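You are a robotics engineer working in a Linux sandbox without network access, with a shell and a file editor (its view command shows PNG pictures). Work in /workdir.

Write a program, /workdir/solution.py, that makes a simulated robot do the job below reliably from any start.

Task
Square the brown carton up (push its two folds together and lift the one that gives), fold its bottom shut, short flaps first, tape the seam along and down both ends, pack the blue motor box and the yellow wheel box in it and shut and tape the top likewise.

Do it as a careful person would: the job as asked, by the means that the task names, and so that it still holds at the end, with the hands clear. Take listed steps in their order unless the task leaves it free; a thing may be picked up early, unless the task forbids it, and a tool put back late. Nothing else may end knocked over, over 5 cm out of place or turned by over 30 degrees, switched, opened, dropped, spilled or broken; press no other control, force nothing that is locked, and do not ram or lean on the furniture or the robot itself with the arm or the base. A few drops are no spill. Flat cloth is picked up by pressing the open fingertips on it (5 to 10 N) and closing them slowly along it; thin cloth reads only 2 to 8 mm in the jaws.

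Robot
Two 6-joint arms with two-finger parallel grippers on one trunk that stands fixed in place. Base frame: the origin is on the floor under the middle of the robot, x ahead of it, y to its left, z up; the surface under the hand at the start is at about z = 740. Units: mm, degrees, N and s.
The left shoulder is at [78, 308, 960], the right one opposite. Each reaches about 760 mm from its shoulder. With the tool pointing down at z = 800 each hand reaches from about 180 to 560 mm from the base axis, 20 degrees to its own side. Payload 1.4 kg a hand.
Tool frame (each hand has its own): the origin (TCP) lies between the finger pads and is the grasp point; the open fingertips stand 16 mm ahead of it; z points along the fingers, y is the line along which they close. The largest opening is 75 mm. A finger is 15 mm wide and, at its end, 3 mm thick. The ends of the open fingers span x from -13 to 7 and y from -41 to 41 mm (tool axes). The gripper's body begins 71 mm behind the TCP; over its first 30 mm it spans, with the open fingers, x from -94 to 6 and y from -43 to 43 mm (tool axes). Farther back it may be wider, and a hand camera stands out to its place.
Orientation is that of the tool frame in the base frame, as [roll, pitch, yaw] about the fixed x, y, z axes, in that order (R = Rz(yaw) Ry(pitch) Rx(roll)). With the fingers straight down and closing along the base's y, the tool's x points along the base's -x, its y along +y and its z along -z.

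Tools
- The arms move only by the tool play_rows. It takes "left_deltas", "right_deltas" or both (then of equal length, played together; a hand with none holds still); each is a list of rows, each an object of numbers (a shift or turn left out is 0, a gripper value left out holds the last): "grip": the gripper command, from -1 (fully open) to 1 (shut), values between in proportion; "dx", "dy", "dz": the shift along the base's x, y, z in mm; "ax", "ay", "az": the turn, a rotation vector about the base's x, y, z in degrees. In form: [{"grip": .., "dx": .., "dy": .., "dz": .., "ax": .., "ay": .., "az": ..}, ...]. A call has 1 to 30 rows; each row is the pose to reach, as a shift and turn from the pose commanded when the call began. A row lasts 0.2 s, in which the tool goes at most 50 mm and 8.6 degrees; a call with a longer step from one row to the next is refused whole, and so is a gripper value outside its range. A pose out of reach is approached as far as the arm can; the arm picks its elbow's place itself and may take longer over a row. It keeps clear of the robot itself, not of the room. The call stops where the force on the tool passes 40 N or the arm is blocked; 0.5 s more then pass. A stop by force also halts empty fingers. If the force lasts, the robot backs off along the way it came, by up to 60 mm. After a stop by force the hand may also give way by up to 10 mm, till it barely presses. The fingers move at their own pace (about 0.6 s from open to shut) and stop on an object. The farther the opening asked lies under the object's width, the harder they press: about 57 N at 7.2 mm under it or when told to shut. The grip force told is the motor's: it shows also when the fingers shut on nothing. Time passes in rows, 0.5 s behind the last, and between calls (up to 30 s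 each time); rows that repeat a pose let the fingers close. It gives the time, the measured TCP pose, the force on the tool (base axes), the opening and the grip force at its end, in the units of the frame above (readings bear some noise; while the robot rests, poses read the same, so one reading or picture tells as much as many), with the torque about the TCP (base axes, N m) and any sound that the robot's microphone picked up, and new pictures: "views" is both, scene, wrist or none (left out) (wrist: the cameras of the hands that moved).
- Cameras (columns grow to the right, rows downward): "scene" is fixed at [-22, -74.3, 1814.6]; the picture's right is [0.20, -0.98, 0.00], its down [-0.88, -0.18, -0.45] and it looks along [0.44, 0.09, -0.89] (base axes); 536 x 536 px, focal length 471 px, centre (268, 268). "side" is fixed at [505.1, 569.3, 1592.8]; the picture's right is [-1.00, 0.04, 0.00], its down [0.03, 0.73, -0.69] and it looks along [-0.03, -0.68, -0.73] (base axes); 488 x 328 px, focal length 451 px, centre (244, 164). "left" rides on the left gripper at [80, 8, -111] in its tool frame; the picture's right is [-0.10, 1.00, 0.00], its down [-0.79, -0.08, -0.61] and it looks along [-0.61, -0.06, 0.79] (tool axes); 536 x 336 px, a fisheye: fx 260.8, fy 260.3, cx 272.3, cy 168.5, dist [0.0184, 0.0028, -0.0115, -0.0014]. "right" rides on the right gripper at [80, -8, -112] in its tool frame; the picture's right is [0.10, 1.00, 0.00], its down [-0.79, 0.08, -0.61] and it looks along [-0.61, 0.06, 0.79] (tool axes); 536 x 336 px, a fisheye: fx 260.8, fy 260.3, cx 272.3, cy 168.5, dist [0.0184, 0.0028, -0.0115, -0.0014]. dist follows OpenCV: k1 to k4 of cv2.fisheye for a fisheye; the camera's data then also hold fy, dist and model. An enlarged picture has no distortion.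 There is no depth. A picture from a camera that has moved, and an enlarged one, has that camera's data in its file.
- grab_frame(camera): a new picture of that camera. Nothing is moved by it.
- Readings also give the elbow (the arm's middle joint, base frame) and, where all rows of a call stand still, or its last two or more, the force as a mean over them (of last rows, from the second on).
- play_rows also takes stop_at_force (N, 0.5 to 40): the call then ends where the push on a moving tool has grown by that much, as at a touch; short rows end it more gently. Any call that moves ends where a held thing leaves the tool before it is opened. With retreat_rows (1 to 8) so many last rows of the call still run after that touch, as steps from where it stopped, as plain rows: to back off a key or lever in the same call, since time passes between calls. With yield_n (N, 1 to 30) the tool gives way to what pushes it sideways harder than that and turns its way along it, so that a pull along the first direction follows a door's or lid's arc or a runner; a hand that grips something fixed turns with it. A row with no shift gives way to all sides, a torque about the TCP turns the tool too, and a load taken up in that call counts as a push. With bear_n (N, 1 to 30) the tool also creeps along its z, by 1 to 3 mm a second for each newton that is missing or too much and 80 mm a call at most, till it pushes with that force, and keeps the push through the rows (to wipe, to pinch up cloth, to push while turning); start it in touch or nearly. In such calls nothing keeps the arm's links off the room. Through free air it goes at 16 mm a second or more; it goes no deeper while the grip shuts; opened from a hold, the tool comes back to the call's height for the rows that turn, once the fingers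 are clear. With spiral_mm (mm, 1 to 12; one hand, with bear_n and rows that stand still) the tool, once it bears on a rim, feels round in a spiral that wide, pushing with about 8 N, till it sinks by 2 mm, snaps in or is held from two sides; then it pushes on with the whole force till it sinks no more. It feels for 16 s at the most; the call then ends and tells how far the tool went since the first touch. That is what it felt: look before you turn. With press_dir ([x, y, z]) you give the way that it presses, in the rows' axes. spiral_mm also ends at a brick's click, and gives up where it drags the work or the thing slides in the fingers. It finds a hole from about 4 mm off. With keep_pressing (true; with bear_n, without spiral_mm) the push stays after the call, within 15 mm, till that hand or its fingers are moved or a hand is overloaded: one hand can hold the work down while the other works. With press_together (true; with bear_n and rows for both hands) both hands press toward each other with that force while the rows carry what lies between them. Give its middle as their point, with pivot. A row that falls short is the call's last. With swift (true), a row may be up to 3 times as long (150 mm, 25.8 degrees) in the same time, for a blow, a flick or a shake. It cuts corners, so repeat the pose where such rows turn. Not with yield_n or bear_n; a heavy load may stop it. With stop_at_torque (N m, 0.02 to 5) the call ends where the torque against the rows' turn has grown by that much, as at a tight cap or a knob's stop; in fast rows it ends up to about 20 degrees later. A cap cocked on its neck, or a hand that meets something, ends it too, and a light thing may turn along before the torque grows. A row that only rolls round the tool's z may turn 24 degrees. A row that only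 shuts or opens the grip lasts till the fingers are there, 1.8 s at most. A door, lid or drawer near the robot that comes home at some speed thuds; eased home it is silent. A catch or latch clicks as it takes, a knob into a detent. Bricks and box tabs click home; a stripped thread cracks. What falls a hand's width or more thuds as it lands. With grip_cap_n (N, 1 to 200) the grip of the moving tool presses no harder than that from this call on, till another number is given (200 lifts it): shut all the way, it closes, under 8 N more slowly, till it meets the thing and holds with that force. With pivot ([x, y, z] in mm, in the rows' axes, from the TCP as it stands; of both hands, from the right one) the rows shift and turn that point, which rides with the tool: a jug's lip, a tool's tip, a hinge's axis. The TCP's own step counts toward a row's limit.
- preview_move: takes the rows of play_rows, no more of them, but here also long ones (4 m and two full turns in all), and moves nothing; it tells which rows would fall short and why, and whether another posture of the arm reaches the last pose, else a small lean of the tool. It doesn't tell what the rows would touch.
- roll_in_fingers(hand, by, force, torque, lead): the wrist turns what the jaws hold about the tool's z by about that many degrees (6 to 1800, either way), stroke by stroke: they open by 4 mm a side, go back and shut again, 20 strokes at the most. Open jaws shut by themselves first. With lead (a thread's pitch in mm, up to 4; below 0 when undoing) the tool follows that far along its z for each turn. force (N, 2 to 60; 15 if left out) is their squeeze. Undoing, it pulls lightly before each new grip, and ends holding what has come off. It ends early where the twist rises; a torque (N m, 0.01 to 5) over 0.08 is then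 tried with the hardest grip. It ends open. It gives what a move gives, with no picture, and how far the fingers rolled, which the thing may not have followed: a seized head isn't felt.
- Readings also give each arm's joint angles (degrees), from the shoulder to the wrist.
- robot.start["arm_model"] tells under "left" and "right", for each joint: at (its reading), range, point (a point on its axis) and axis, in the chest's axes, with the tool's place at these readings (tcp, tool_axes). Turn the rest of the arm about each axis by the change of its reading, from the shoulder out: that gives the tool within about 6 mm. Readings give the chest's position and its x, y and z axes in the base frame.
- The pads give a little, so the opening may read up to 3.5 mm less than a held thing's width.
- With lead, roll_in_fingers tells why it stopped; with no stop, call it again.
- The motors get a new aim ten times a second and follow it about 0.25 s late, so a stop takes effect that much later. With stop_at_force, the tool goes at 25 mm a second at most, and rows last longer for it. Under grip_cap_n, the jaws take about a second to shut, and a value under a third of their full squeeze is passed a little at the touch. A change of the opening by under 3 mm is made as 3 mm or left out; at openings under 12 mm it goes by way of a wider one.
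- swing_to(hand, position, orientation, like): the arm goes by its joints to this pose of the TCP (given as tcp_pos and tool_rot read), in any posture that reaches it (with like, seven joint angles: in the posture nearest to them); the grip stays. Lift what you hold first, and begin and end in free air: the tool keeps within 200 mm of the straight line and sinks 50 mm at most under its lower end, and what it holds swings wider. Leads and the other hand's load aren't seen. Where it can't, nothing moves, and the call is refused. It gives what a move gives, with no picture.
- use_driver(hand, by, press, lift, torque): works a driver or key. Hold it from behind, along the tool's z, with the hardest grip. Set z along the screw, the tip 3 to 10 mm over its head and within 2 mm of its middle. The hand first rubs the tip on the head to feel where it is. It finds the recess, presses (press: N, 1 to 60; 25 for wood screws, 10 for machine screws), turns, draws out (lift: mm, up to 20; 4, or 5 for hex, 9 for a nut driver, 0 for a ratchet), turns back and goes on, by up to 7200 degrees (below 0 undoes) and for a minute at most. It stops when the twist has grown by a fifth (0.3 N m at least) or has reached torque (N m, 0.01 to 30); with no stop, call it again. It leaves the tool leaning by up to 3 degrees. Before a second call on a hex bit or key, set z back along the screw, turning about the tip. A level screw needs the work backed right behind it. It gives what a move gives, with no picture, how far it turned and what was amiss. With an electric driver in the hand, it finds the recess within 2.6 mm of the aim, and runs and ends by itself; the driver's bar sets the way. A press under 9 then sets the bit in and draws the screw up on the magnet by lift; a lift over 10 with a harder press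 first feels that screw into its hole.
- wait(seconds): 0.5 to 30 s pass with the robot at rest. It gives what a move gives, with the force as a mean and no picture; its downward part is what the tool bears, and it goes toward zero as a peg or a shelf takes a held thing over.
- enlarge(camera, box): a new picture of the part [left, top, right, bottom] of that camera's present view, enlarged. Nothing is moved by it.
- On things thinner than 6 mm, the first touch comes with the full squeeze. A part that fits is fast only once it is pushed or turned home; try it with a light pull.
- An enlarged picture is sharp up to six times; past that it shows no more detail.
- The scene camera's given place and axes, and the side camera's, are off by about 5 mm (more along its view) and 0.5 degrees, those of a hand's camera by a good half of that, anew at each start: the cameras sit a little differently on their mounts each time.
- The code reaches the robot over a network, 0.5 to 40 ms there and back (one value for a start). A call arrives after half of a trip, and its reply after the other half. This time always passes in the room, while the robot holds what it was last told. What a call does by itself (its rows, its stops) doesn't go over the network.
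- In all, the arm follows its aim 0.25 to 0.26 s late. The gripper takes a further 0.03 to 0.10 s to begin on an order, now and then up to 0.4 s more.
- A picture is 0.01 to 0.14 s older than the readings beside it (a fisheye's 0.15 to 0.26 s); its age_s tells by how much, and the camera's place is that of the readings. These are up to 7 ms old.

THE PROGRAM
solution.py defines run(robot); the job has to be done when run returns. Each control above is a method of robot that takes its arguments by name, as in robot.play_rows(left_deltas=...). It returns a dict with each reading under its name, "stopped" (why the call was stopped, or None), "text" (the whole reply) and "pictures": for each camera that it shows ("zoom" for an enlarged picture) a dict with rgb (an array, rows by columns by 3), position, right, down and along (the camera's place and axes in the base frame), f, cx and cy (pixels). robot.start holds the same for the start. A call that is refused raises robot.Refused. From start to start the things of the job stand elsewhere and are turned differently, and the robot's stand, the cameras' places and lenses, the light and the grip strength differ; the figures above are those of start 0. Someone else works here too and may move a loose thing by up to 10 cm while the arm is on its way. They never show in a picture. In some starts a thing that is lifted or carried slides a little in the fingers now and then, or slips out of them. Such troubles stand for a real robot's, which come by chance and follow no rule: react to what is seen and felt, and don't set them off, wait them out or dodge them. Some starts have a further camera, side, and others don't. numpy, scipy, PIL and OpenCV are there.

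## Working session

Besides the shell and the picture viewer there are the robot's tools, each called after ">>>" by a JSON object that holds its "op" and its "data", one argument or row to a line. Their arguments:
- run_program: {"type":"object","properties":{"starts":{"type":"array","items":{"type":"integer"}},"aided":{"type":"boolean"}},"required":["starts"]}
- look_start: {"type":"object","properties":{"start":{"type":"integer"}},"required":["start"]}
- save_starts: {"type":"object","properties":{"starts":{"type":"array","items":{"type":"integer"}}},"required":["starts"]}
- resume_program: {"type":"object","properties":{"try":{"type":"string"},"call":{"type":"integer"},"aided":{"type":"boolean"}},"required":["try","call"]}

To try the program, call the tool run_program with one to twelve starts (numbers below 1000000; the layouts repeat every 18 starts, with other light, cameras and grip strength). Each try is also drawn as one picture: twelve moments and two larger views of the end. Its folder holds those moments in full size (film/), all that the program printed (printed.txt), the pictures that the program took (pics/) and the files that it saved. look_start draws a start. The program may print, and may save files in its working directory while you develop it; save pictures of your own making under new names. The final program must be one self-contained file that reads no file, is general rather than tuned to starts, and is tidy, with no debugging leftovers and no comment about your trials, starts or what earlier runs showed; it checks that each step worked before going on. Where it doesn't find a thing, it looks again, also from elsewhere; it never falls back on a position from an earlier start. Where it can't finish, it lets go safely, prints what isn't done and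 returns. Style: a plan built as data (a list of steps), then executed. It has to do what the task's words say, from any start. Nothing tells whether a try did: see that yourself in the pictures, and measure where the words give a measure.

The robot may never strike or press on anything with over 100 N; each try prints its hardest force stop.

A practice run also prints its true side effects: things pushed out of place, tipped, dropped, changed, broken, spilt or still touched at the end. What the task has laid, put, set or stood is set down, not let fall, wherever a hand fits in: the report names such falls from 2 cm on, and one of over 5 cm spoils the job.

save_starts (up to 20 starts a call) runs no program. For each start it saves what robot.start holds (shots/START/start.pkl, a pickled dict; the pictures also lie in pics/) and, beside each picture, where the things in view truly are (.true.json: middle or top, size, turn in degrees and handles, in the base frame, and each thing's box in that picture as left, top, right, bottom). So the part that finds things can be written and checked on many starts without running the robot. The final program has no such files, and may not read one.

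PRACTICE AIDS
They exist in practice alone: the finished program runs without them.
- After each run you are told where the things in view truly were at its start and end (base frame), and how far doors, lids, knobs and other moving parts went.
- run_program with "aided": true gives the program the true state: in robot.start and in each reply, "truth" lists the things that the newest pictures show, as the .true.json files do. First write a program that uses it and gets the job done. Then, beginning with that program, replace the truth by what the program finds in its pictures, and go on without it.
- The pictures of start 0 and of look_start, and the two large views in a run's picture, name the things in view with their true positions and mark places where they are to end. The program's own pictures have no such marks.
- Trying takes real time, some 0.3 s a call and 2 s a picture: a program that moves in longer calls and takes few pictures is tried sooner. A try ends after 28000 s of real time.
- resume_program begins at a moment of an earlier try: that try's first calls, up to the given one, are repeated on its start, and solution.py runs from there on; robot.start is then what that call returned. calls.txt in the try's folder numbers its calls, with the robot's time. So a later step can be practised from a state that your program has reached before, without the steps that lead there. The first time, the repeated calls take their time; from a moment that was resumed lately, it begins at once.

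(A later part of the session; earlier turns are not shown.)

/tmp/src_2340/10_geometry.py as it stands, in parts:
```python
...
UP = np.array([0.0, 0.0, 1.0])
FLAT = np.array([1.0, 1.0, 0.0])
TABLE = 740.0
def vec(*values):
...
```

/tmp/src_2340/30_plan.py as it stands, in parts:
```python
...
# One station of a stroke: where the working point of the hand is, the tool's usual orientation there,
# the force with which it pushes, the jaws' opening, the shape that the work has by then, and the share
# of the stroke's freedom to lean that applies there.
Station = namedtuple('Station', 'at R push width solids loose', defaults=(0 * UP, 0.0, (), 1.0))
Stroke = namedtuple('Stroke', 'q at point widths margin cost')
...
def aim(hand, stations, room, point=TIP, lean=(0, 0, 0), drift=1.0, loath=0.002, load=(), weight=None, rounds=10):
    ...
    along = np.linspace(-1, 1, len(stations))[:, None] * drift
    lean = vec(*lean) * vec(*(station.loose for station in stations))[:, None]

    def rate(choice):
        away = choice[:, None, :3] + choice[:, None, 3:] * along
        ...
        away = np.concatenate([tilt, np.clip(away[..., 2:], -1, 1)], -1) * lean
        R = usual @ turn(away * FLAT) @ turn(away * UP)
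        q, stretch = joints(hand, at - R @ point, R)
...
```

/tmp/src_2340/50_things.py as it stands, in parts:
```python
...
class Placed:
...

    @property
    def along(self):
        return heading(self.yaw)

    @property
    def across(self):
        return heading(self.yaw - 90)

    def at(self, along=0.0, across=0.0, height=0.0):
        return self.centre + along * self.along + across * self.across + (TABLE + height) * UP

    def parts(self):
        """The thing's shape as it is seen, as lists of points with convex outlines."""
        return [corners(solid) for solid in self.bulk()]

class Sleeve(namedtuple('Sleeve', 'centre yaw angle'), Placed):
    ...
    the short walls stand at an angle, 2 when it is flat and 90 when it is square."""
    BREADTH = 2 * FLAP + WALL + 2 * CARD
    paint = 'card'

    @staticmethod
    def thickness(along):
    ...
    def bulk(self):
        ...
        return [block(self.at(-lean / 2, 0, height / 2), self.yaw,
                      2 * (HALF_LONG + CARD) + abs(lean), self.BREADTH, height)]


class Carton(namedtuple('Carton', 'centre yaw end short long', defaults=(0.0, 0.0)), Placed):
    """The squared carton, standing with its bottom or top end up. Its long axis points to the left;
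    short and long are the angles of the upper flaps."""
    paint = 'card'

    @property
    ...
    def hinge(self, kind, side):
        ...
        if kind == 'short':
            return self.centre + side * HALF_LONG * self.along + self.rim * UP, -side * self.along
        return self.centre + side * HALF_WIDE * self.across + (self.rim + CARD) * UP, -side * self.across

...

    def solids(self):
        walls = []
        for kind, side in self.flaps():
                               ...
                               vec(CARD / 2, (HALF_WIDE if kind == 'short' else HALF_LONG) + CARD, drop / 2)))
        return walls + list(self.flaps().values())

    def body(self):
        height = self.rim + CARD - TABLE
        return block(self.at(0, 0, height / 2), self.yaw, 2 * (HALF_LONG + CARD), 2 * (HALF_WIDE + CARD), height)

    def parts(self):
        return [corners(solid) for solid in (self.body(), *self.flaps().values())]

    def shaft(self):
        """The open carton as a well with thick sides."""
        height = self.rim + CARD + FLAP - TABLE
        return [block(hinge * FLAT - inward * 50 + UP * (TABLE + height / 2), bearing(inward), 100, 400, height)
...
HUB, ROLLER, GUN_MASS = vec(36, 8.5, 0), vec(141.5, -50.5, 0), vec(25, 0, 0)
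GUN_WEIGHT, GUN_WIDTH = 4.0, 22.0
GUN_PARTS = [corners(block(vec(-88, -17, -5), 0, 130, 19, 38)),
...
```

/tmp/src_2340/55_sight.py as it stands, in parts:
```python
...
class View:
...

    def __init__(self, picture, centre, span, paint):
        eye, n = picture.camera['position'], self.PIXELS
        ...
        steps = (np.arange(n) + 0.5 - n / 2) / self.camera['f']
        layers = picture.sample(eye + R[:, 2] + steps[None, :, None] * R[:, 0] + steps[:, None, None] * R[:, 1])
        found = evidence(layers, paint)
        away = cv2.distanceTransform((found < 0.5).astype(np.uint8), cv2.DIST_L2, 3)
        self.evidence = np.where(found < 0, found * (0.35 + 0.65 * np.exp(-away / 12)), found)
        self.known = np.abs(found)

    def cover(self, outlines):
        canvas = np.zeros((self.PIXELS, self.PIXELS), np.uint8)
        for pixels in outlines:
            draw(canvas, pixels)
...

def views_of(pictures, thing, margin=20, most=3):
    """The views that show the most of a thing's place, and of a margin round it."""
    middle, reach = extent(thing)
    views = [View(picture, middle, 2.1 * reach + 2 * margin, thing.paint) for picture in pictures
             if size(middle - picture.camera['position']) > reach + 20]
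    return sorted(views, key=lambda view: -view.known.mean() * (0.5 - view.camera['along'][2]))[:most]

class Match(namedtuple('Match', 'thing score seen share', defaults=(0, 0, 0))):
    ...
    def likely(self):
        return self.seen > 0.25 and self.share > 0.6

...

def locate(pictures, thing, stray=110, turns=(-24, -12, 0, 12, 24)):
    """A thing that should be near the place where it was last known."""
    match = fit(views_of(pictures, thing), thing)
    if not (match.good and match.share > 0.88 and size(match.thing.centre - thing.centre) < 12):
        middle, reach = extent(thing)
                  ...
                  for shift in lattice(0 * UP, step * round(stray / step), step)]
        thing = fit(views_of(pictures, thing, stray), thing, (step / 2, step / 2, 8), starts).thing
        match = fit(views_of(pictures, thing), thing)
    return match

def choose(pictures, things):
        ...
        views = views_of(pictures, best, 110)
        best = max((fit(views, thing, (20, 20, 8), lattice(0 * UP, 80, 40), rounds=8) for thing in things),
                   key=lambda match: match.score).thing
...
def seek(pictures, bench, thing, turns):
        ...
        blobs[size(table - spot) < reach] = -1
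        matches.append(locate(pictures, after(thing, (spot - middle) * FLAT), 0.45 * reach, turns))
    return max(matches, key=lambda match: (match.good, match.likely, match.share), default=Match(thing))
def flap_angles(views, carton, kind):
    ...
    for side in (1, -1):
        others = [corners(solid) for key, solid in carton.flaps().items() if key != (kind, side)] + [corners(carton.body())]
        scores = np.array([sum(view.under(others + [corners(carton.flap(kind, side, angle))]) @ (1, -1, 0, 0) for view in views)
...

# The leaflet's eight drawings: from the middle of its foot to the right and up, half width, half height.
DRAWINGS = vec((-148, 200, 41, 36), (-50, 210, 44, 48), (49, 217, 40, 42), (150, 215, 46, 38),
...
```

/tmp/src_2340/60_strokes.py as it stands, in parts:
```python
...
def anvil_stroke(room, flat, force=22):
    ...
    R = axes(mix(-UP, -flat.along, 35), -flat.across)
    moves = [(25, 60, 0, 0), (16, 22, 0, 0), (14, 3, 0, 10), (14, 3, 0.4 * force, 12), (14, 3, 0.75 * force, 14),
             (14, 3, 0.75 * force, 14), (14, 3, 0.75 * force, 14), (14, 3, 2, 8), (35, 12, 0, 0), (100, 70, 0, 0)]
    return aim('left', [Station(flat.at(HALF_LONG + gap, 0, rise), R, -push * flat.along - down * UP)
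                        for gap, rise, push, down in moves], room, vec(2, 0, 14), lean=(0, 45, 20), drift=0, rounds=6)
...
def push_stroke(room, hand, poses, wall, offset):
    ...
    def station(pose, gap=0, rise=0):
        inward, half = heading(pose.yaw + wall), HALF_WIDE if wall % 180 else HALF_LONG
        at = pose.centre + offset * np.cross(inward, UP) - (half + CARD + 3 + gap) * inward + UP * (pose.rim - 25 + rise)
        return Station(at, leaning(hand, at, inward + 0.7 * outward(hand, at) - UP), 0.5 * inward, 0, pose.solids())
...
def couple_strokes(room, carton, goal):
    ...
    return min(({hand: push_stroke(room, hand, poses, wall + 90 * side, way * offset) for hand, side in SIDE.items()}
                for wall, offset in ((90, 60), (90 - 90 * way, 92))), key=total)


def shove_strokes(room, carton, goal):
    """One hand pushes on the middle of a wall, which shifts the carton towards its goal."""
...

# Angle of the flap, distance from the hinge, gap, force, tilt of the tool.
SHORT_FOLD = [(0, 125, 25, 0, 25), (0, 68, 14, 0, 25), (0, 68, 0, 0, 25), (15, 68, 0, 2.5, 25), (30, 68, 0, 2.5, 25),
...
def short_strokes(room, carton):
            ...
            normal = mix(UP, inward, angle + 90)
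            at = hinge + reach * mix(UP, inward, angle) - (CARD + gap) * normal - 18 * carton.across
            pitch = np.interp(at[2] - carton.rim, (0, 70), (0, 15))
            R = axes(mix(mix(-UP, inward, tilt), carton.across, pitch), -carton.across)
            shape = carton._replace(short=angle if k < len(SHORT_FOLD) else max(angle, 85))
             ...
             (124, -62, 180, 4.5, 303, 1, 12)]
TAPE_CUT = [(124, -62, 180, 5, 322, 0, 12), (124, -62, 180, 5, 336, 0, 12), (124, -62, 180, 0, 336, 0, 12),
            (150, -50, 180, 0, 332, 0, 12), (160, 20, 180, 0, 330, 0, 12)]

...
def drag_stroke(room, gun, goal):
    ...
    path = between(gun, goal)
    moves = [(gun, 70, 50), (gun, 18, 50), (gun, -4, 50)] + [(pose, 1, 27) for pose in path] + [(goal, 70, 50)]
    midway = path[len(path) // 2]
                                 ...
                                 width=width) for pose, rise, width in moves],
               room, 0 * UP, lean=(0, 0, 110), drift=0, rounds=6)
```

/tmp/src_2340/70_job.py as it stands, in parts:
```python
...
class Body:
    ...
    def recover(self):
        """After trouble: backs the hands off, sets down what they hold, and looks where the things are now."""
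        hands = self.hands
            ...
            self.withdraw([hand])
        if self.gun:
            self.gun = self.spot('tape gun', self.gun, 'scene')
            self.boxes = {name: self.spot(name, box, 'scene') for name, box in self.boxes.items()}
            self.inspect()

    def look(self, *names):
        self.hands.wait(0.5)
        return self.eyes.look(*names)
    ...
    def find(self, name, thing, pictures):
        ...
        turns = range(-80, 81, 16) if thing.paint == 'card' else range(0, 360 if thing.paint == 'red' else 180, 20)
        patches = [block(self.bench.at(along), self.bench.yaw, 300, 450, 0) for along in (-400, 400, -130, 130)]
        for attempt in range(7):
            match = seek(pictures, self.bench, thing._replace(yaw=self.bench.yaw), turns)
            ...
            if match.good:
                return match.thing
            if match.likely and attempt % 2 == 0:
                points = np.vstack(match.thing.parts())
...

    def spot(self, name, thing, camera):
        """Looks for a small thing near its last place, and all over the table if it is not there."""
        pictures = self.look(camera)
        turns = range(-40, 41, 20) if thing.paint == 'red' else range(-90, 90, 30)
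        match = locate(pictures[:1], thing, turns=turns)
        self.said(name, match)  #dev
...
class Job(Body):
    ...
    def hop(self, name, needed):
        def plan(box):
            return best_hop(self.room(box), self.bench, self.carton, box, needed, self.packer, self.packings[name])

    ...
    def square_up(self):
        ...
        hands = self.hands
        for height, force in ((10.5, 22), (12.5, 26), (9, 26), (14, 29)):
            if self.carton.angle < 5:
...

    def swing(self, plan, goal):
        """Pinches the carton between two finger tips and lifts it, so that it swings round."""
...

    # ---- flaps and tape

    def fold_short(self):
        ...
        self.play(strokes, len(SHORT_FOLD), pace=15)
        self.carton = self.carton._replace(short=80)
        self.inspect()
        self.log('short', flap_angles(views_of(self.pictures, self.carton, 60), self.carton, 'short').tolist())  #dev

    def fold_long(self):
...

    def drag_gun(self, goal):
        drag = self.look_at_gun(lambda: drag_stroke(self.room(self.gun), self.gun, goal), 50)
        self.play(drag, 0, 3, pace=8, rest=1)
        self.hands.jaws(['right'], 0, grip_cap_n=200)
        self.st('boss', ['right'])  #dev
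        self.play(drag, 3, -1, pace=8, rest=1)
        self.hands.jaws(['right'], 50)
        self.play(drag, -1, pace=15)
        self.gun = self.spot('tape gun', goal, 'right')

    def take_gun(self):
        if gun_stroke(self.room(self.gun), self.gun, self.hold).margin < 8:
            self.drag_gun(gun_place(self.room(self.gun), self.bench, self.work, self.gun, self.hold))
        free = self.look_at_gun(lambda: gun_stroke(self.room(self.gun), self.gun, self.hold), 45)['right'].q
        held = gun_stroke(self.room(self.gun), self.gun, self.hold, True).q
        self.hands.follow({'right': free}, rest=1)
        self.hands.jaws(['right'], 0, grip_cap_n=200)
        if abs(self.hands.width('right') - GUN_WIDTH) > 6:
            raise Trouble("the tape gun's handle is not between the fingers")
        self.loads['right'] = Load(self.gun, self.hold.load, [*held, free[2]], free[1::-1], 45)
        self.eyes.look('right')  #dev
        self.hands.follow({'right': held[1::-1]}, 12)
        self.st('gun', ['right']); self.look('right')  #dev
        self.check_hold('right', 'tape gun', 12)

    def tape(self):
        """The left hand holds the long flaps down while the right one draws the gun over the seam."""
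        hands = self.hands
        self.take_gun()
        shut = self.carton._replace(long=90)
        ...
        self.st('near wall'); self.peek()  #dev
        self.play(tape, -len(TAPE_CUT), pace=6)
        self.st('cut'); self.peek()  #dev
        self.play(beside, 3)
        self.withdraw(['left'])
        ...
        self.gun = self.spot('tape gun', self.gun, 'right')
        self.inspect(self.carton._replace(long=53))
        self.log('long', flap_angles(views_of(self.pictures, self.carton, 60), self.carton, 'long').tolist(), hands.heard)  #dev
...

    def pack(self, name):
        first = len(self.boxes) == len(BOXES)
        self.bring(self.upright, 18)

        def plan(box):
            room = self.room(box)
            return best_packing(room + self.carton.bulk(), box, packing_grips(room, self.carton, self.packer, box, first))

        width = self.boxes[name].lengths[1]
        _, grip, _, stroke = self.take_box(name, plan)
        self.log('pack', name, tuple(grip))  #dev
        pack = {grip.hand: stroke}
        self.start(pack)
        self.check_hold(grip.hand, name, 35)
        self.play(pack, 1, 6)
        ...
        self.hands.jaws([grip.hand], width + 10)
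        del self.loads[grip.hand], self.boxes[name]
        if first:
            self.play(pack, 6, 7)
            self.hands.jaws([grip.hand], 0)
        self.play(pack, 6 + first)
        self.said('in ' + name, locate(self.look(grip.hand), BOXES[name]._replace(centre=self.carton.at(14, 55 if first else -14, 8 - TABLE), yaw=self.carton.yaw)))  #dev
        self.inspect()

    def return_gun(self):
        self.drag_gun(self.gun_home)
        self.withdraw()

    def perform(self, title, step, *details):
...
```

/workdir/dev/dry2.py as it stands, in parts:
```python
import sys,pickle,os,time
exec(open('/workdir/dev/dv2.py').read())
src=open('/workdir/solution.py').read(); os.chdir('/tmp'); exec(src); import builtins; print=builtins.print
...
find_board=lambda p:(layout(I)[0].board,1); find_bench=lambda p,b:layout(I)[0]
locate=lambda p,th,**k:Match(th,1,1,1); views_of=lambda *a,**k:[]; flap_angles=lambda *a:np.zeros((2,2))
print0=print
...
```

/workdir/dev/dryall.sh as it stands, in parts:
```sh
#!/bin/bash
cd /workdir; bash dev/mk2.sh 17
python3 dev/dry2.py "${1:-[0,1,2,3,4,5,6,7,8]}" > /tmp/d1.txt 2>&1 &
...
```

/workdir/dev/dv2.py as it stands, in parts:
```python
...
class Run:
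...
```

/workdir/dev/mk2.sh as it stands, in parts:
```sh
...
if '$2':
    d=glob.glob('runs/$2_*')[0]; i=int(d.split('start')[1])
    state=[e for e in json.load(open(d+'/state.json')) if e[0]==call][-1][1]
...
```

```bash
cd /workdir
cat > /tmp/e.py <<'E'
exec(open('/workdir/dev/ed.py').read())
sub('dev/mk2.sh',"runs/$2_*","runs/$2*")
# ---- planning: spin
sub('src/30_plan.py',
"""# the force with which it pushes, the jaws' opening, the shape that the work has by then, and the share
# of the stroke's freedom to lean that applies there.
Station = namedtuple('Station', 'at R push width solids loose', defaults=(0 * UP, 0.0, (), 1.0))""",
"""# the force with which it pushes, the jaws' opening, the shape that the work has by then, the share
# of the stroke's freedom to lean that applies there, and how far the leaning tool is spun about its z.
Station = namedtuple('Station', 'at R push width solids loose spin', defaults=(0 * UP, 0.0, (), 1.0, 0.0))""",
"""    lean = vec(*lean) * vec(*(station.loose for station in stations))[:, None]
""","""    lean = vec(*lean) * vec(*(station.loose for station in stations))[:, None]
    spin = vec(*(station.spin for station in stations))[:, None]
""",
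"R = usual @ turn(away * FLAT) @ turn(away * UP)","R = usual @ turn(away * FLAT) @ turn((away + spin) * UP)")
# ---- things
sub('src/50_things.py',
"""    BREADTH = 2 * FLAP + WALL + 2 * CARD
    paint = 'card'
""","""    BREADTH = 2 * FLAP + WALL + 2 * CARD
    paint = 'card'
    faces, push_height, pinch_height = (0, 180), 40, HALF_WIDE
""",
"""                      2 * (HALF_LONG + CARD) + abs(lean), self.BREADTH, height)]
""","""                      2 * (HALF_LONG + CARD) + abs(lean), self.BREADTH, height)]

    solids = bulk
""",
"""class Carton(namedtuple('Carton', 'centre yaw end short long', defaults=(0.0, 0.0)), Placed):
    \"\"\"The squared carton, standing with its bottom or top end up. Its long axis points to the left;
    short and long are the angles of the upper flaps.\"\"\"
    paint = 'card'
""","""class Carton(namedtuple('Carton', 'centre yaw end short long skew', defaults=(0.0, 0.0, 0.0)), Placed):
    \"\"\"The squared carton, standing with its bottom or top end up. Its long axis points to the left;
    short and long are the angles of the upper flaps, and skew is how far the short walls are off square.\"\"\"
    paint = 'card'
    faces = (0, 90, 180, 270)
""",
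"""    @property
    def lid(self):""","""    @property
    def push_height(self):
        return self.rim - TABLE - 25

    @property
    def pinch_height(self):
        return self.rim - TABLE - (10 if self.end == 'top' else 35)

    @property
    def sideways(self):
        return heading(self.yaw + self.skew - 90)

    @property
    def lid(self):""",
"self.rim * UP, -side * self.along","self.rim * UP, -side * heading(self.yaw + self.skew)",
"side * HALF_WIDE * self.across + (self.rim + CARD) * UP","side * HALF_WIDE * self.sideways + (self.rim + CARD) * UP",
"""    def solids(self):
        walls = []""","""    def walls(self):
        walls = []""",
"""        return walls + list(self.flaps().values())

    def body(self):
        height = self.rim + CARD - TABLE
        return block(self.at(0, 0, height / 2), self.yaw, 2 * (HALF_LONG + CARD), 2 * (HALF_WIDE + CARD), height)

    def parts(self):
        return [corners(solid) for solid in (self.body(), *self.flaps().values())]
""","""        return walls

    def solids(self):
        return self.walls() + list(self.flaps().values())

    def body(self):
        return np.array([self.at(end * (HALF_LONG + CARD), 0, height) + side * (HALF_WIDE + CARD) * self.sideways
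                         for end in (1, -1) for side in (1, -1) for height in (0, self.rim + CARD - TABLE)])

    def parts(self):
        return [self.body(), *map(corners, self.flaps().values())]
""")
sub('src/50_things.py',"""    def walls(self):
        walls = []""","""    def solids(self):
        walls = []""","""        return walls

    def solids(self):
        return self.walls() + list(self.flaps().values())
""","""        return walls + list(self.flaps().values())
""")
# ---- sight
sub('src/55_sight.py',
"+ [corners(carton.body())]","+ [carton.body()]",
"""    less far from it, where something unknown may be in the way.\"\"\"""",
"""    less far from it, where something unknown may be in the way. If the bench is given, paint that is seen
    beyond the table's edge counts less too.\"\"\"""",
"def __init__(self, picture, centre, span, paint):","def __init__(self, picture, centre, span, paint, bench=None):",
"""        layers = picture.sample(eye + R[:, 2] + steps[None, :, None] * R[:, 0] + steps[:, None, None] * R[:, 1])
        found = evidence(layers, paint)
""","""        rays = R[:, 2] + steps[None, :, None] * R[:, 0] + steps[:, None, None] * R[:, 1]
        found = evidence(picture.sample(eye + rays), paint)
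""",
"""        self.known = np.abs(found)
""","""        self.known = np.abs(found)
        if bench:
            beyond = bench.margin(eye + rays * (TABLE - eye[2]) / np.minimum(rays[..., 2:], -0.01)) < 0
            self.evidence[beyond & (found > 0)] *= 0.25
""",
"def views_of(pictures, thing, margin=20, most=3):","def views_of(pictures, thing, margin=20, bench=None):",
"2.1 * reach + 2 * margin, thing.paint) for","2.1 * reach + 2 * margin, thing.paint, bench) for",
"(0.5 - view.camera['along'][2]))[:most]","(0.5 - view.camera['along'][2]))[:3]",
"self.seen > 0.25 and self.share > 0.6","self.seen > 0.1 and self.share > 0.6",
"def locate(pictures, thing, stray=110, turns=(-24, -12, 0, 12, 24)):","def locate(pictures, thing, stray=110, turns=(-24, -12, 0, 12, 24), bench=None):",
"""    match = fit(views_of(pictures, thing), thing)
    if not""","""    match = fit(views_of(pictures, thing, bench=bench), thing)
    if not""",
"""        thing = fit(views_of(pictures, thing, stray), thing, (step / 2, step / 2, 8), starts).thing
        match = fit(views_of(pictures, thing), thing)
""","""        thing = fit(views_of(pictures, thing, stray, bench), thing, (step / 2, step / 2, 8), starts).thing
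        match = fit(views_of(pictures, thing, bench=bench), thing)
""",
"0.45 * reach, turns))","0.45 * reach, turns, bench))",
"""# The leaflet's eight drawings""","""def tape_contrast(pictures, spots, across):
    \"\"\"For spots on the carton's middle line: how much more orange it is there than on either side.\"\"\"
    contrast = np.zeros(len(spots))
    for picture in pictures:
        layers = picture.sample(spots[:, None] + np.arange(-70, 71, 2)[:, None] * across)
        orange = np.where(evidence(layers, 'print') * layers[..., 3] > 0.5, layers[..., :2] @ (0.43, -0.9), np.nan)
        for k in range(27, 44):
            sides = np.maximum(orange[:, k - 24:k - 16].mean(1), orange[:, k + 17:k + 25].mean(1))
            contrast = np.fmax(contrast, orange[:, k - 7:k + 8].mean(1) - sides)
    return contrast


# The leaflet's eight drawings""")
# ---- strokes
sub('src/60_strokes.py',
"inward + UP * (pose.rim - 25 + rise)","inward \\\n            + UP * (TABLE + pose.push_height + rise)",
"for wall, offset in ((90, 60), (90 - 90 * way, 92))), key=total)","for wall, offset in ((90, 60), (90 - 90 * way, 92)) if (wall + 90) % 360 in carton.faces), key=total)",
"return aim('left', [Station(flat.at(HALF_LONG + gap, 0, rise)","return aim('left', [Station(flat.at(HALF_LONG + gap, 0, rise)",
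"""(14, 3, 0.4 * force, 12), (14, 3, 0.75 * force, 14),
             (14, 3, 0.75 * force, 14), (14, 3, 0.75 * force, 14),""","""(14, 3, 0.4 * force, 12), (14, 3, 0.75 * force, 13),
             (14, 3, 0.75 * force, 13), (14, 3, 0.75 * force, 13),""",
"- (CARD + gap) * normal - 18 * carton.across","- (CARD + gap) * normal - 18 * carton.sideways",
"R = axes(mix(mix(-UP, inward, tilt), carton.across, pitch), -carton.across)","R = axes(mix(mix(-UP, inward, tilt), carton.sideways, pitch), -carton.sideways)",
"""(124, -62, 180, 0, 336, 0, 12),
            (150, -50, 180, 0, 332, 0, 12), (160, 20, 180, 0, 330, 0, 12)]""","""(124, -62, 180, 0, 330, 0, 12),
            (135, -62, 180, 0, 320, 0, 12), (158, -55, 180, 0, 322, 0, 12), (165, 20, 180, 0, 324, 0, 12)]""",
"lean=(0, 0, 110), drift=0, rounds=6)","lean=(0, 15, 110), drift=0, loath=0.002, rounds=8)")
cut('src/60_strokes.py','def shove_strokes','# Angle of the flap, distance from the hinge','''def shoved(carton, goal):
    """The wall on which a push brings the carton nearest to a goal, and the carton after that push."""
    gain, wall = max((dot(goal.centre - carton.centre, heading(carton.yaw + wall)), wall) for wall in carton.faces)
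    return wall, carton._replace(centre=carton.centre + gain * heading(carton.yaw + wall))


def shove_strokes(room, carton, goal):
    """One hand pushes on the middle of a wall, which shifts the carton towards its goal."""
    wall, goal = shoved(carton, goal)
    return min(({hand: push_stroke(room, hand, between(carton, goal), wall, 0)} for hand in SIDE), key=total)


def pinch_strokes(room, pin, yaw, top, goal, goal_yaw, force, swing=0):
    """Two finger tips hold the carton by its end walls like an axle, lift this to the height top, carry it
    over to the goal and let go. They spin with the carton's swing, which their friction would else brake."""
    moves = [(pin + 40 * UP, yaw, 45, 0, 0), (pin, yaw, 18, 0, 0), (pin, yaw, 0, 0, 0), (pin, yaw, 0, force, 0),
             (pin + (top - pin[2]) / 3 * UP, yaw, 0, force, 0.28), (pin * FLAT + top * UP, yaw, 0, force, 0.85),
             (goal * FLAT + top * UP, goal_yaw, 0, force, 1), (goal, goal_yaw, 0, force, 1), (goal, goal_yaw, 0, 0, 1),
             (goal, goal_yaw, 20, 0, 1), (goal + 30 * UP, goal_yaw, 50, 0, 1)]
    return {hand: aim(hand, [Station(at + side * (HALF_LONG + CARD + 2 + gap) * heading(way),
                                     axes(-side * heading(way), -heading(way - 90)), -side * push * heading(way),
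                                     spin=-side * swing * share) for at, way, gap, push, share in moves],
                      room, lean=(16, 16, 120), drift=vec(1, 1, not swing), rounds=14) for hand, side in SIDE.items()}


def carry_strokes(room, carton, goal):
    """Held between two finger tips, the carton slides to its goal."""
    pin, end = (pose.at(0, 0, carton.pinch_height) for pose in (carton, goal))
    return pinch_strokes(room, pin, carton.yaw, pin[2], end, goal.yaw, 5)


def stand_strokes(room, sleeve, goal):
    """Held off its middle, the lying carton swings round so that its bottom end is up."""
    pin = (sleeve.corner(1, 0) + sleeve.corner(-1, 1)) / 2 - 39 * sleeve.across
    return pinch_strokes(room, pin, sleeve.yaw, 962, goal.at(0, -8, 175), goal.yaw, 4, 95)


def flip_strokes(room, carton, goal):
    """Held under its middle, the standing carton swings right round."""
    return pinch_strokes(room, carton.at(0, -15, 96), carton.yaw, 900, goal.at(0, 10, 95), goal.yaw, 4.5, 175)


''')
sub('src/60_strokes.py',"loath=0.002, rounds=8","rounds=8")
E
python3 /tmp/e.py; cat > /tmp/a.py <<'E'
exec(open('/workdir/dev/dv2.py').read())
def mg(S): return ' '.join('%d/%d'%(s.margin,s.cost) for s in S.values())
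for i in (18,19,21,22,23,24,25,27,31,33,34,35):
    R=Run(f'067_start{i}'); st=[s for n,s in R.states if s['step']==6][0]
    room=TRUNK+st['bench'].bulk()+st['gun'].bulk()+[s for b in st['boxes'].values() for s in b.bulk()]
    c=st['carton']; W=squarely(st['work'],'bottom')
    S=stand_strokes(room,c,W); F=flip_strokes(room,W,st['upright'])
    print(i,c.centre[:2],round(c.yaw),'stand',mg(S),'planned',mg(stand_strokes(room,st['opening']._replace(angle=92),W)),'flip',mg(F),'q6',[(s.q[2,5].round(),s.q[7,5].round()) for s in (*S.values(),*F.values())].__repr__().replace('np.float64','').replace('.0',''))
    if i==18:
        for h,s in S.items(): print(s.q.round())
E
python3 /tmp/a.py
```

```text
18 [ 444.5 -110.3] 63 stand 0/82 11/30 planned 11/16 11/16 flip 11/33 8/36 q6 [((-88), (58)), ((11), (68)), ((-59), (107)), ((-58), (108))]
[[   9.   65.   52.   89.   11. -118.]
 [  12.   61.   69.   59.   10. -101.]
 [  14.   56.   78.   42.   10.  -88.]
 [  15.   56.   78.   43.    8.  -88.]
 [  15.   57.   67.   54.    9.  -62.]
 [  14.   64.   40.   78.    9.  -12.]
 [  12.   44.   87.   -4.   16.   58.]
 [  12.   50.   89.  -12.   16.   58.]
 [  12.   50.   89.  -12.   16.   57.]
 [   9.   50.   87.   -4.   15.   52.]
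 [   6.   48.   80.   16.   12.   40.]]
[[-25.  17. 139.  16.  16. -21.]
 [-19.  25. 147. -19.  18.  -0.]
 [-15.  26. 149. -34.  21.  11.]
 [-15.  26. 150. -37.  20.  13.]
 [-16.  19. 149. -28.  20.  38.]
 [-18.   2. 151. -11.  20.  91.]
 [-16.  33. 105.  44.  15.  64.]
 [-16.  38. 109.  30.  15.  68.]
 [-16.  37. 112.  25.  15.  72.]
 [-19.  39. 109.  34.  14.  63.]
 [-24.  39. 102.  56.  14.  48.]]
19 [ 435.  -239.9] 57 stand 5/41 11/16 planned 9/12 11/18 flip 10/37 10/26 q6 [((-4), (108)), ((-16), (87)), ((-64), (108)), ((-41), (104))]
21 [347.2 105.4] 92 stand 1/46 11/37 planned 4/36 11/25 flip 11/33 1/62 q6 [((-43), (105)), ((10), (30)), ((-39), (107)), ((-80), (111))]
22 [323.3  41.2] 87 stand 8/27 9/39 planned 11/21 9/25 flip 11/31 3/74 q6 [((-43), (86)), ((2), (25)), ((-36), (102)), ((-75), (113))]
23 [438.7 -40.3] 73 stand 7/28 11/23 planned 11/16 11/19 flip 11/28 11/30 q6 [((-16), (97)), ((32), (88)), ((-44), (100)), ((-52), (108))]
24 [ 481.8 -190.3] 65 stand 6/31 11/15 planned 9/13 11/12 flip 10/38 11/28 q6 [((-6), (104)), ((-12), (74)), ((-65), (106)), ((-47), (103))]
25 [446.   75.8] 93 stand 11/17 11/15 planned 11/16 11/13 flip 10/26 10/39 q6 [((-30), (86)), ((1), (59)), ((-30), (99)), ((-68), (106))]
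27 [414.4 101.1] 93 stand 7/27 11/19 planned 11/21 11/15 flip 10/34 5/56 q6 [((-40), (91)), ((32), (89)), ((-44), (106)), ((-65), (110))]
31 [368.3  79.1] 92 stand 9/25 11/28 planned 11/22 11/14 flip 11/30 10/37 q6 [((-45), (87)), ((1), (35)), ((-35), (100)), ((-75), (105))]
33 [436.2 -39.9] 73 stand 8/26 10/24 planned 11/16 11/21 flip 11/29 10/32 q6 [((-16), (98)), ((31), (82)), ((-50), (101)), ((-54), (105))]
34 [495.3 -62. ] 74 stand 9/25 11/20 planned 10/21 11/20 flip 11/33 9/29 q6 [((-14), (96)), ((14), (67)), ((-65), (100)), ((-48), (104))]
35 [370.8  56.6] 97 stand 11/19 10/13 planned 12/20 10/13 flip 11/35 3/50 q6 [((-25), (84)), ((-12), (69)), ((-62), (58)), ((-54), (108))]
```

```bash
cd /workdir; cat > /tmp/e.py <<'E'
exec(open('/workdir/dev/ed.py').read())
J='src/70_job.py'
sub(J,
"""        if self.gun:
            self.gun = self.spot('tape gun', self.gun, 'scene')
            self.boxes = {name: self.spot(name, box, 'scene') for name, box in self.boxes.items()}
            self.inspect()
""","""        if self.gun:
            self.inspect()
""",
"and looks where the things are now.","and looks where the carton is now.",
"""                return match.thing
            if match.likely""","""                return match.thing._replace(yaw=wrap(match.thing.yaw, 360))
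            if match.likely""",
"for along in (-400, 400, -130, 130)]","for along in (-470, 470, -240, 240, 0)]",
"300, 450, 0) for","260, 450, 0) for",
"for attempt in range(7):","for attempt in range(9):",
"""    def spot(self, name, thing, camera):
        \"\"\"Looks for a small thing near its last place, and all over the table if it is not there.\"\"\"
        pictures = self.look(camera)
""","""    def spot(self, name, thing, hand):
        \"\"\"Looks from a hand for a small thing near its last place, and all over the table if it is not there.\"\"\"
""",
"match = locate(pictures[:1], thing, turns=turns)","match = locate(self.look(hand), thing, turns=turns, bench=self.bench)",
"for height, force in ((10.5, 22), (12.5, 26), (9, 26), (14, 29)):","for height, force in ((9.7, 22), (8.5, 23), (11, 23), (7.5, 24), (12.5, 24)):")
cut(J,"    def swing(self, plan, goal):","    # ---- flaps and tape",'''    def swing(self, plan, goal, skews=()):
        """Pinches the carton between two finger tips and lifts it, so that it swings round."""
        strokes = self.approach(lambda: plan(self.room(), self.carton, goal), 0)
        self.play(strokes, 1, 4, pace=6, rest=2)
        self.st('pinched')  #dev
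        self.play(strokes, 4, 7, pace=7, rest=4)
        self.st('hanging'); self.peek(force=True)  #dev
        self.play(strokes, 7, -2, pace=6, rest=2)
        self.play(strokes, -2)
        before, self.carton = self.carton, goal
        if self.inspect(before, *(goal._replace(skew=skew) for skew in skews))[2] != goal.end:
            raise Trouble('the carton did not swing round')

    def stand_up(self):
        if isinstance(self.carton, Sleeve):
            goal = squarely(self.work, 'bottom')
            if tightest(stand_strokes(self.room(), self.carton, goal)) < 1:
                self.bring(self.opening, 35, 3)
            self.swing(stand_strokes, goal, (-18, -9, 9, 18))

    def turn_over(self):
        if self.carton.end == 'bottom':
            self.bring(squarely(self.work, 'bottom'), 30)
            self.swing(flip_strokes, self.upright)

    def bring(self, pose, within, degrees=5):
        """Shifts the opened carton to within some distance of a pose, and turns it to that."""
        for moves in range(8):
            here = self.carton
            goal = here._replace(centre=pose.centre, yaw=pose.yaw)
            if same_place(here, goal, within + 2 * moves, degrees + moves / 2):
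                return
            ways = [(couple_strokes, here._replace(yaw=goal.yaw)), (carry_strokes, goal)]
            if size(here.centre - goal.centre) >= within + 2 * moves:
                ways = [(carry_strokes, goal._replace(yaw=square_yaw(goal.centre))), (shove_strokes, shoved(here, goal)[1]),
                        (couple_strokes, here._replace(yaw=square_yaw(here.centre)))]
            plan, goal = next((way for way in ways if not same_place(here, way[1])
                               and tightest(way[0](self.room(), here, way[1])) > 0), ways[0])
            self.log(plan.__name__)  #dev
            self.play(self.approach(lambda: plan(self.room(), self.carton, goal), 0), 1, pace=7)
            self.carton = goal
            self.inspect()
        raise Trouble('the carton does not come to its place')

''')
sub(J,
"""        self.carton = self.carton._replace(short=80)
        self.inspect()
        self.log('short', flap_angles(views_of(self.pictures, self.carton, 60), self.carton, 'short').tolist())  #dev
""","""        self.carton = self.carton._replace(short=80, skew=0)
        self.check_flaps('short', 55 if self.carton.end == 'top' else 75)

    def check_flaps(self, kind, least):
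        self.inspect()
        angles = flap_angles(views_of(self.pictures, self.carton, 60), self.carton, kind)
        self.log(kind, angles.tolist())  #dev
        if angles[:, 1].min() < least:
            self.carton = self.carton._replace(**{kind: angles.mean()})
            raise Trouble(f'the {kind} flaps do not stay down')
""",
"""        self.inspect()
        self.log('long', flap_angles(views_of(self.pictures, self.carton, 60), self.carton, 'long').tolist())  #dev

    def look_at_gun""","""        self.check_flaps('long', 40)

    def look_at_gun""")
cut(J,"    def drag_gun(self, goal):","        free = self.look_at_gun",'''    def drag_gun(self, goal):
        """Drags the gun to a place by the boss of its roll, in stages if the wrist cannot turn so far."""
        def stage():
            return next((pose for pose in between(self.gun, goal)[:0:-1]
                         if drag_stroke(self.room(self.gun), self.gun, pose).margin > 0), goal)

        for _ in range(4):
            drag = self.look_at_gun(lambda: drag_stroke(self.room(self.gun), self.gun, stage()), 50)
            reached = stage()
            self.play(drag, 0, 3, pace=8, rest=1)
            self.grip_gun('boss', BOSS_WIDTH)
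            self.st('boss', ['right'])  #dev
            self.play(drag, 3, -1, pace=8, rest=1)
            self.hands.jaws(['right'], 50)
            self.play(drag, -1, pace=15)
            self.gun = self.spot('tape gun', reached, 'right')
            if same_place(self.gun, goal, 25, 12):
                return
        raise Trouble('the tape gun does not come along')

    def grip_gun(self, part, width):
        self.hands.jaws(['right'], 0, grip_cap_n=200)
        if abs(self.hands.width('right') - width) > 6:
            raise Trouble(f"the tape gun's {part} is not between the fingers")

    def take_gun(self):
        if gun_stroke(self.room(self.gun), self.gun, self.hold).margin < 8:
            self.drag_gun(gun_place(self.room(self.gun), self.bench, self.work, self.gun, self.hold))
''')
sub(J,
"""        self.hands.jaws(['right'], 0, grip_cap_n=200)
        if abs(self.hands.width('right') - GUN_WIDTH) > 6:
            raise Trouble("the tape gun's handle is not between the fingers")
""","""        self.grip_gun('handle', GUN_WIDTH)
""",
"""        self.play(tape, -len(TAPE_CUT), pace=6)
        self.st('cut'); self.peek()  #dev
""","""        for k in range(-len(TAPE_CUT), -1): hands.heard = ''; self.play(tape, k, k + 1, pace=6); self.st('cut', ['right'])  #dev
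        self.play(tape, -1, pace=6)  #dev
        if False:  #dev
            self.play(tape, -len(TAPE_CUT), pace=6)
        self.st('cut'); self.peek(); hands.heard = ''  #dev
""")
cut(J,"        self.inspect(self.carton._replace(long=53))","    def pack(self, name):",'''        self.check_flaps('long', 80)
        self.check_tape()

    def check_tape(self):
        """Looks for the tape along the seam and, from either side, down the end walls."""
        carton, pictures = self.carton, list(self.pictures)
        spots = [carton.lid + s * carton.along for s in range(-105, 106, 30)]
        for hand, end in SIDE.items():
            edge = carton.lid + end * (HALF_LONG + CARD) * carton.along
            spots += [edge - drop * UP for drop in (20, 32)]
            pictures += self.peep(hand, outline([block(edge - 30 * UP, carton.yaw, 1, 100, 0)]), end * carton.along)
            self.withdraw([hand])
        self.log('tape', self.r.n, np.round(tape_contrast(pictures, carton, np.array(spots)) * 100))  #dev
        if tape_contrast(pictures, carton, np.array(spots)).min() < 0.1:
            raise Trouble('the tape does not lie all along the seam and down both ends')

''')
cut(J,"    def pack(self, name):","        def plan(box):\n            room",'''    def pack(self, name):
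        if not self.holds(self.boxes[name]):
            self.put_in(name)
        del self.boxes[name]
        self.inspect()

    def holds(self, box):
        return distance(box.at(0, 0, 20), self.carton.bulk()) < -15

    def put_in(self, name):
        first = len(self.boxes) == len(BOXES)
        self.bring(self.upright, 18)

''')
cut(J,"        del self.loads[grip.hand], self.boxes[name]","    def return_gun",'''        del self.loads[grip.hand]
        if first:
            self.play(pack, 6, 7)
            self.hands.jaws([grip.hand], 0)
        self.play(pack, 6 + first)
        inside = BOXES[name]._replace(centre=self.carton.at(14, 55 if first else -14, 8 - TABLE), yaw=self.carton.yaw)
        match = locate(self.look(grip.hand), inside)
        self.said('in ' + name, match)  #dev
        if not (match.likely and self.holds(match.thing)):
            raise Trouble(f'the {name} is not to be seen in the carton')

''')
sub('src/50_things.py',"GUN_WEIGHT, GUN_WIDTH = 4.0, 22.0","GUN_WEIGHT, GUN_WIDTH, BOSS_WIDTH = 4.0, 22.0, 27.0")
sub('src/60_strokes.py',"[(pose, 1, 27) for pose in path]","[(pose, 1, BOSS_WIDTH) for pose in path]")
cut('src/55_sight.py',"def tape_contrast","# The leaflet's eight drawings",'''def tape_contrast(pictures, carton, spots):
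    """For spots on the carton's middle line: how much more orange it is there than on either side."""
    contrast, body = np.zeros(len(spots)), carton.bulk()
    for picture in pictures:
        layers = picture.sample(spots[:, None] + np.arange(-70, 71, 2)[:, None] * carton.across)
        facing = distance(spots + 40 * unit(picture.camera['position'] - spots), body) > 10
        clear = facing[:, None] & (layers[..., 3] > 0.9) & (evidence(layers, 'print') > 0.5)
        orange = np.where(clear, layers[..., :2] @ (0.43, -0.9), np.nan)
        for k in range(27, 44):
            sides = np.maximum(orange[:, k - 24:k - 16].mean(1), orange[:, k + 17:k + 25].mean(1))
            contrast = np.fmax(contrast, orange[:, k - 7:k + 8].mean(1) - sides)
    return contrast


''')
E
python3 /tmp/e.py; grep -n "def distance" -A10 src/10_geometry.py;  cat > /tmp/a.py <<'E'
exec(open('/workdir/dev/dv2.py').read())
R=Run('067_start35')
for n,ps in ((346,(349,353)),(602,(605,609)),(282,())):
    c=[m.thing for k,t,m,tr in R.said if t=='carton' and k<=n][-1]
    P=R.before(n)+[R.pic(k) for k in ps]
    spots=np.array([c.lid+s*c.along for s in range(-105,106,30)]+[c.lid+e*124*c.along-d*UP for e in (1,-1) for d in (12,20,32,44,56,68,80)])
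    print(n,(tape_contrast(P,c,spots)*100).round())
    for p in P: print('    ',(tape_contrast([p],c,spots)*100).round().astype(int))
R=Run('067_start19'); s=[s for s in R.said if s[0]==84][0]
print(locate([R.pic(84)],s[3]._replace(centre=vec(25,-650,0),yaw=84),turns=range(-90,90,30),bench=R.cal['bench']))
for i,n in ((24,202),(33,340),(19,208),(27,186),(23,306),(22,284)):
    R=Run(f'067_start{i}'); s=[s for s in R.said if s[0]==n][0]; g=squarely(R.cal['work'],'bottom'); t=time.time()
    m=choose(R.before(n),[g,*(g._replace(skew=k) for k in (-18,-9,9,18))]); print(i,m.thing.skew,m.thing.centre-s[3].centre,round(m.thing.yaw-s[3].yaw,1),round(m.share,2),round(time.time()-t,1))
E
python3 /tmp/a.py
```

```text
98:def distance(points, solids):
99-    """Signed distance from each point to the nearest solid."""
100-    flat = points.reshape(-1, 3).astype(np.float32)
101-    best = np.full(len(flat), 500, np.float32)
102-    for centre, R, half in solids:
103-        x, y, z = np.abs(R.T.astype(np.float32) @ flat.T - (centre @ R).astype(np.float32)[:, None]) \
104-            - half.astype(np.float32)[:, None]
105-        outside = np.sqrt(np.maximum(x, 0) ** 2 + np.maximum(y, 0) ** 2 + np.maximum(z, 0) ** 2)
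106-        np.minimum(best, outside + np.minimum(np.maximum(np.maximum(x, y), z), 0), out=best)
107-    return best.reshape(points.shape[:-1])
108-
346 [48. 46. 40. 44. 45. 49. 53. 32. 52. 63. 60. 61. 62. 52.  1. 35. 26. 29. 34. 39. 27.  0.]
     [48 46 40 35 26 16  6  0  0  0  0  0  0  0  0  0  0  0  0  0  0  0]
     [ 0  0 23 24 26 28 30 32 39 61 57 59 60 52  1  0  0  0  0  0  0  0]
     [37 40 39 44 45 49 53 22  0  0  0  0  0  0  0  0  0  0  0  0  0  0]
     [ 0  0 22 23 25 26 29 31 52 63 60 61 62 50  1  0  0  0  0  0  0  0]
     [48 45  0  0  0  0  0  0  0  0  0  0  0  0  0 35 26 29 34 39 27  0]
602 [58. 62. 60. 59. 60. 61. 63. 66. 34. 36. 36. 34. 32. 34. 33. 42. 49. 27. 26. 28. 30. 28.]
     [45 44 41 32 26 17  9  2  0  0  0  0  0  0  0  0 49  0  0  0  0  0]
     [ 0 39 40 41 43 42 43 44 34 36 35 34 32 34 33  0  0  0  0  0  0  0]
     [52 51 51 58 60 61 63 66  0  0  0  0  0  0  0  0  0  0  0  0  0  0]
     [ 0 37 37 40 40 41 42 42 33 36 36 34 32 34 33  0  0  0  0  0  0  0]
     [58 62 60 59 60 58 56  0  0  0  0  0  0  0  0 42 31 27 26 28 30 28]
282 [0. 0. 0. 0. 0. 0. 0. 0. 0. 1. 1. 1. 2. 1. 1. 0. 0. 0. 0. 0. 0. 0.]
     [0 0 0 0 0 0 0 0 0 0 0 0 0 0 0 0 0 0 0 0 0 0]
     [0 0 0 0 0 0 0 0 0 1 1 1 2 1 1 0 0 0 0 0 0 0]
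     [0 0 0 0 0 0 0 0 0 0 0 0 0 0 0 0 0 0 0 0 0 0]
Match(thing=Box(centre=array([  20.2, -664.8,    0. ]), yaw=np.float64(85.18562221646017), lengths=(85.0, 52.0, 48.0), paint='blue'), score=np.float64(8221.218688964844), seen=np.float64(0.9472565057676463), share=np.float64(0.9156604791117156))
24 -18 [ 0.3 -1.7  0. ] -0.2 0.85 0.8
33 -18 [4.1 3.8 0. ] 0.7 0.87 0.8
19 -18 [0.6 4.6 0. ] -0.0 0.87 0.8
27 0.0 [ 5.3 -1.6  0. ] 1.1 0.86 0.8
23 -9 [4.5 1.3 0. ] -0.0 0.88 0.6
22 9 [-2.1 -0.9  0. ] 0.1 0.86 0.8
```

```bash
cd /workdir; sed -i 's/flap_angles=lambda \*a:np.zeros((2,2))/flap_angles=lambda *a:np.zeros((2,2))+90; tape_contrast=lambda *a:np.ones(2)/' dev/dry2.py; time bash dev/dryall.sh "[0,1,2,3,4,5]" "[6,7,9,13,16,17]" | sed 's/hop [^;]*;//g; s/pack [^;]*;//g; s/packer [^;]*;//g'
```

```text
start 0;  W [468. -52.] 132 -38 O [453. -37.] 77 right [452. -68.];      carry_strokes;dry 70 s, robot 854 s;
start 1;  W [ 504. -100.] 138 -38 O [ 459. -130.] 72 right [ 488. -132.];   margins {'l': (0, 89), 'r': (2, 26)};   carry_strokes;dry 54 s, robot 856 s;
start 2;  W [468. -40.] 133 -38 O [438. -10.] 79 right [444. -56.];     carry_strokes;dry 69 s, robot 849 s;
start 3;  W [396. -88.] 131 -80 O [351. 92.] 101 left [372. -32.];  margins {'l': (-2, 70)};  carry_strokes;dry 55 s, robot 793 s;
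start 4;  W [ 336. -196.] 119 -80 O [336. 44.] 92 left [336. -68.];  margins {'l': (0, 46), 'r': (2, 28)}; margins {'l': (11, 30), 'r': (-9, 158)}; TROUBLE 10 turn the carton over the hands cannot reach there ;dry 38 s, robot 456 s;
start 5;  W [468. -52.] 132 -38 O [438. -52.] 75 right [452. -68.]; nudge yellow right [ 706. -154.] 38;      carry_strokes;dry 72 s, robot 868 s;
start 6;  W [ 504. -136.] 136 -38 O [ 474. -166.] 69 right [ 496. -160.];   margins {'l': (-1, 129), 'r': (2, 26)};   carry_strokes;dry 56 s, robot 842 s;
start 7;  W [456. -52.] 131 -38 O [426. 83.] 96 left [400. -4.];   margins {'l': (-3, 87)};  carry_strokes;dry 66 s, robot 795 s;
start 9;  W [456. -52.] 131 -38 O [411. 98.] 97 left [400. -4.];   carry_strokes;dry 61 s, robot 784 s;
start 13;  W [432. -64.] 129 -38 O [387. 86.] 96 left [384. -24.];   margins {'l': (-2, 78)};  carry_strokes;dry 63 s, robot 798 s;
start 16;  W [ 468. -112.] 135 -38 O [483. -67.] 74 right [ 468. -112.];  nudge yellow left [711. 89.] -54;   margins {'l': (0, 65), 'r': (2, 27)};  dry 62 s, robot 835 s;
start 17;  W [432. -64.] 129 -38 O [357. 86.] 100 left [384. -24.];   margins {'l': (-2, 78)};  carry_strokes;dry 62 s, robot 811 s;
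real	6m10.267s
user	12m2.026s
sys	0m3.068s
```

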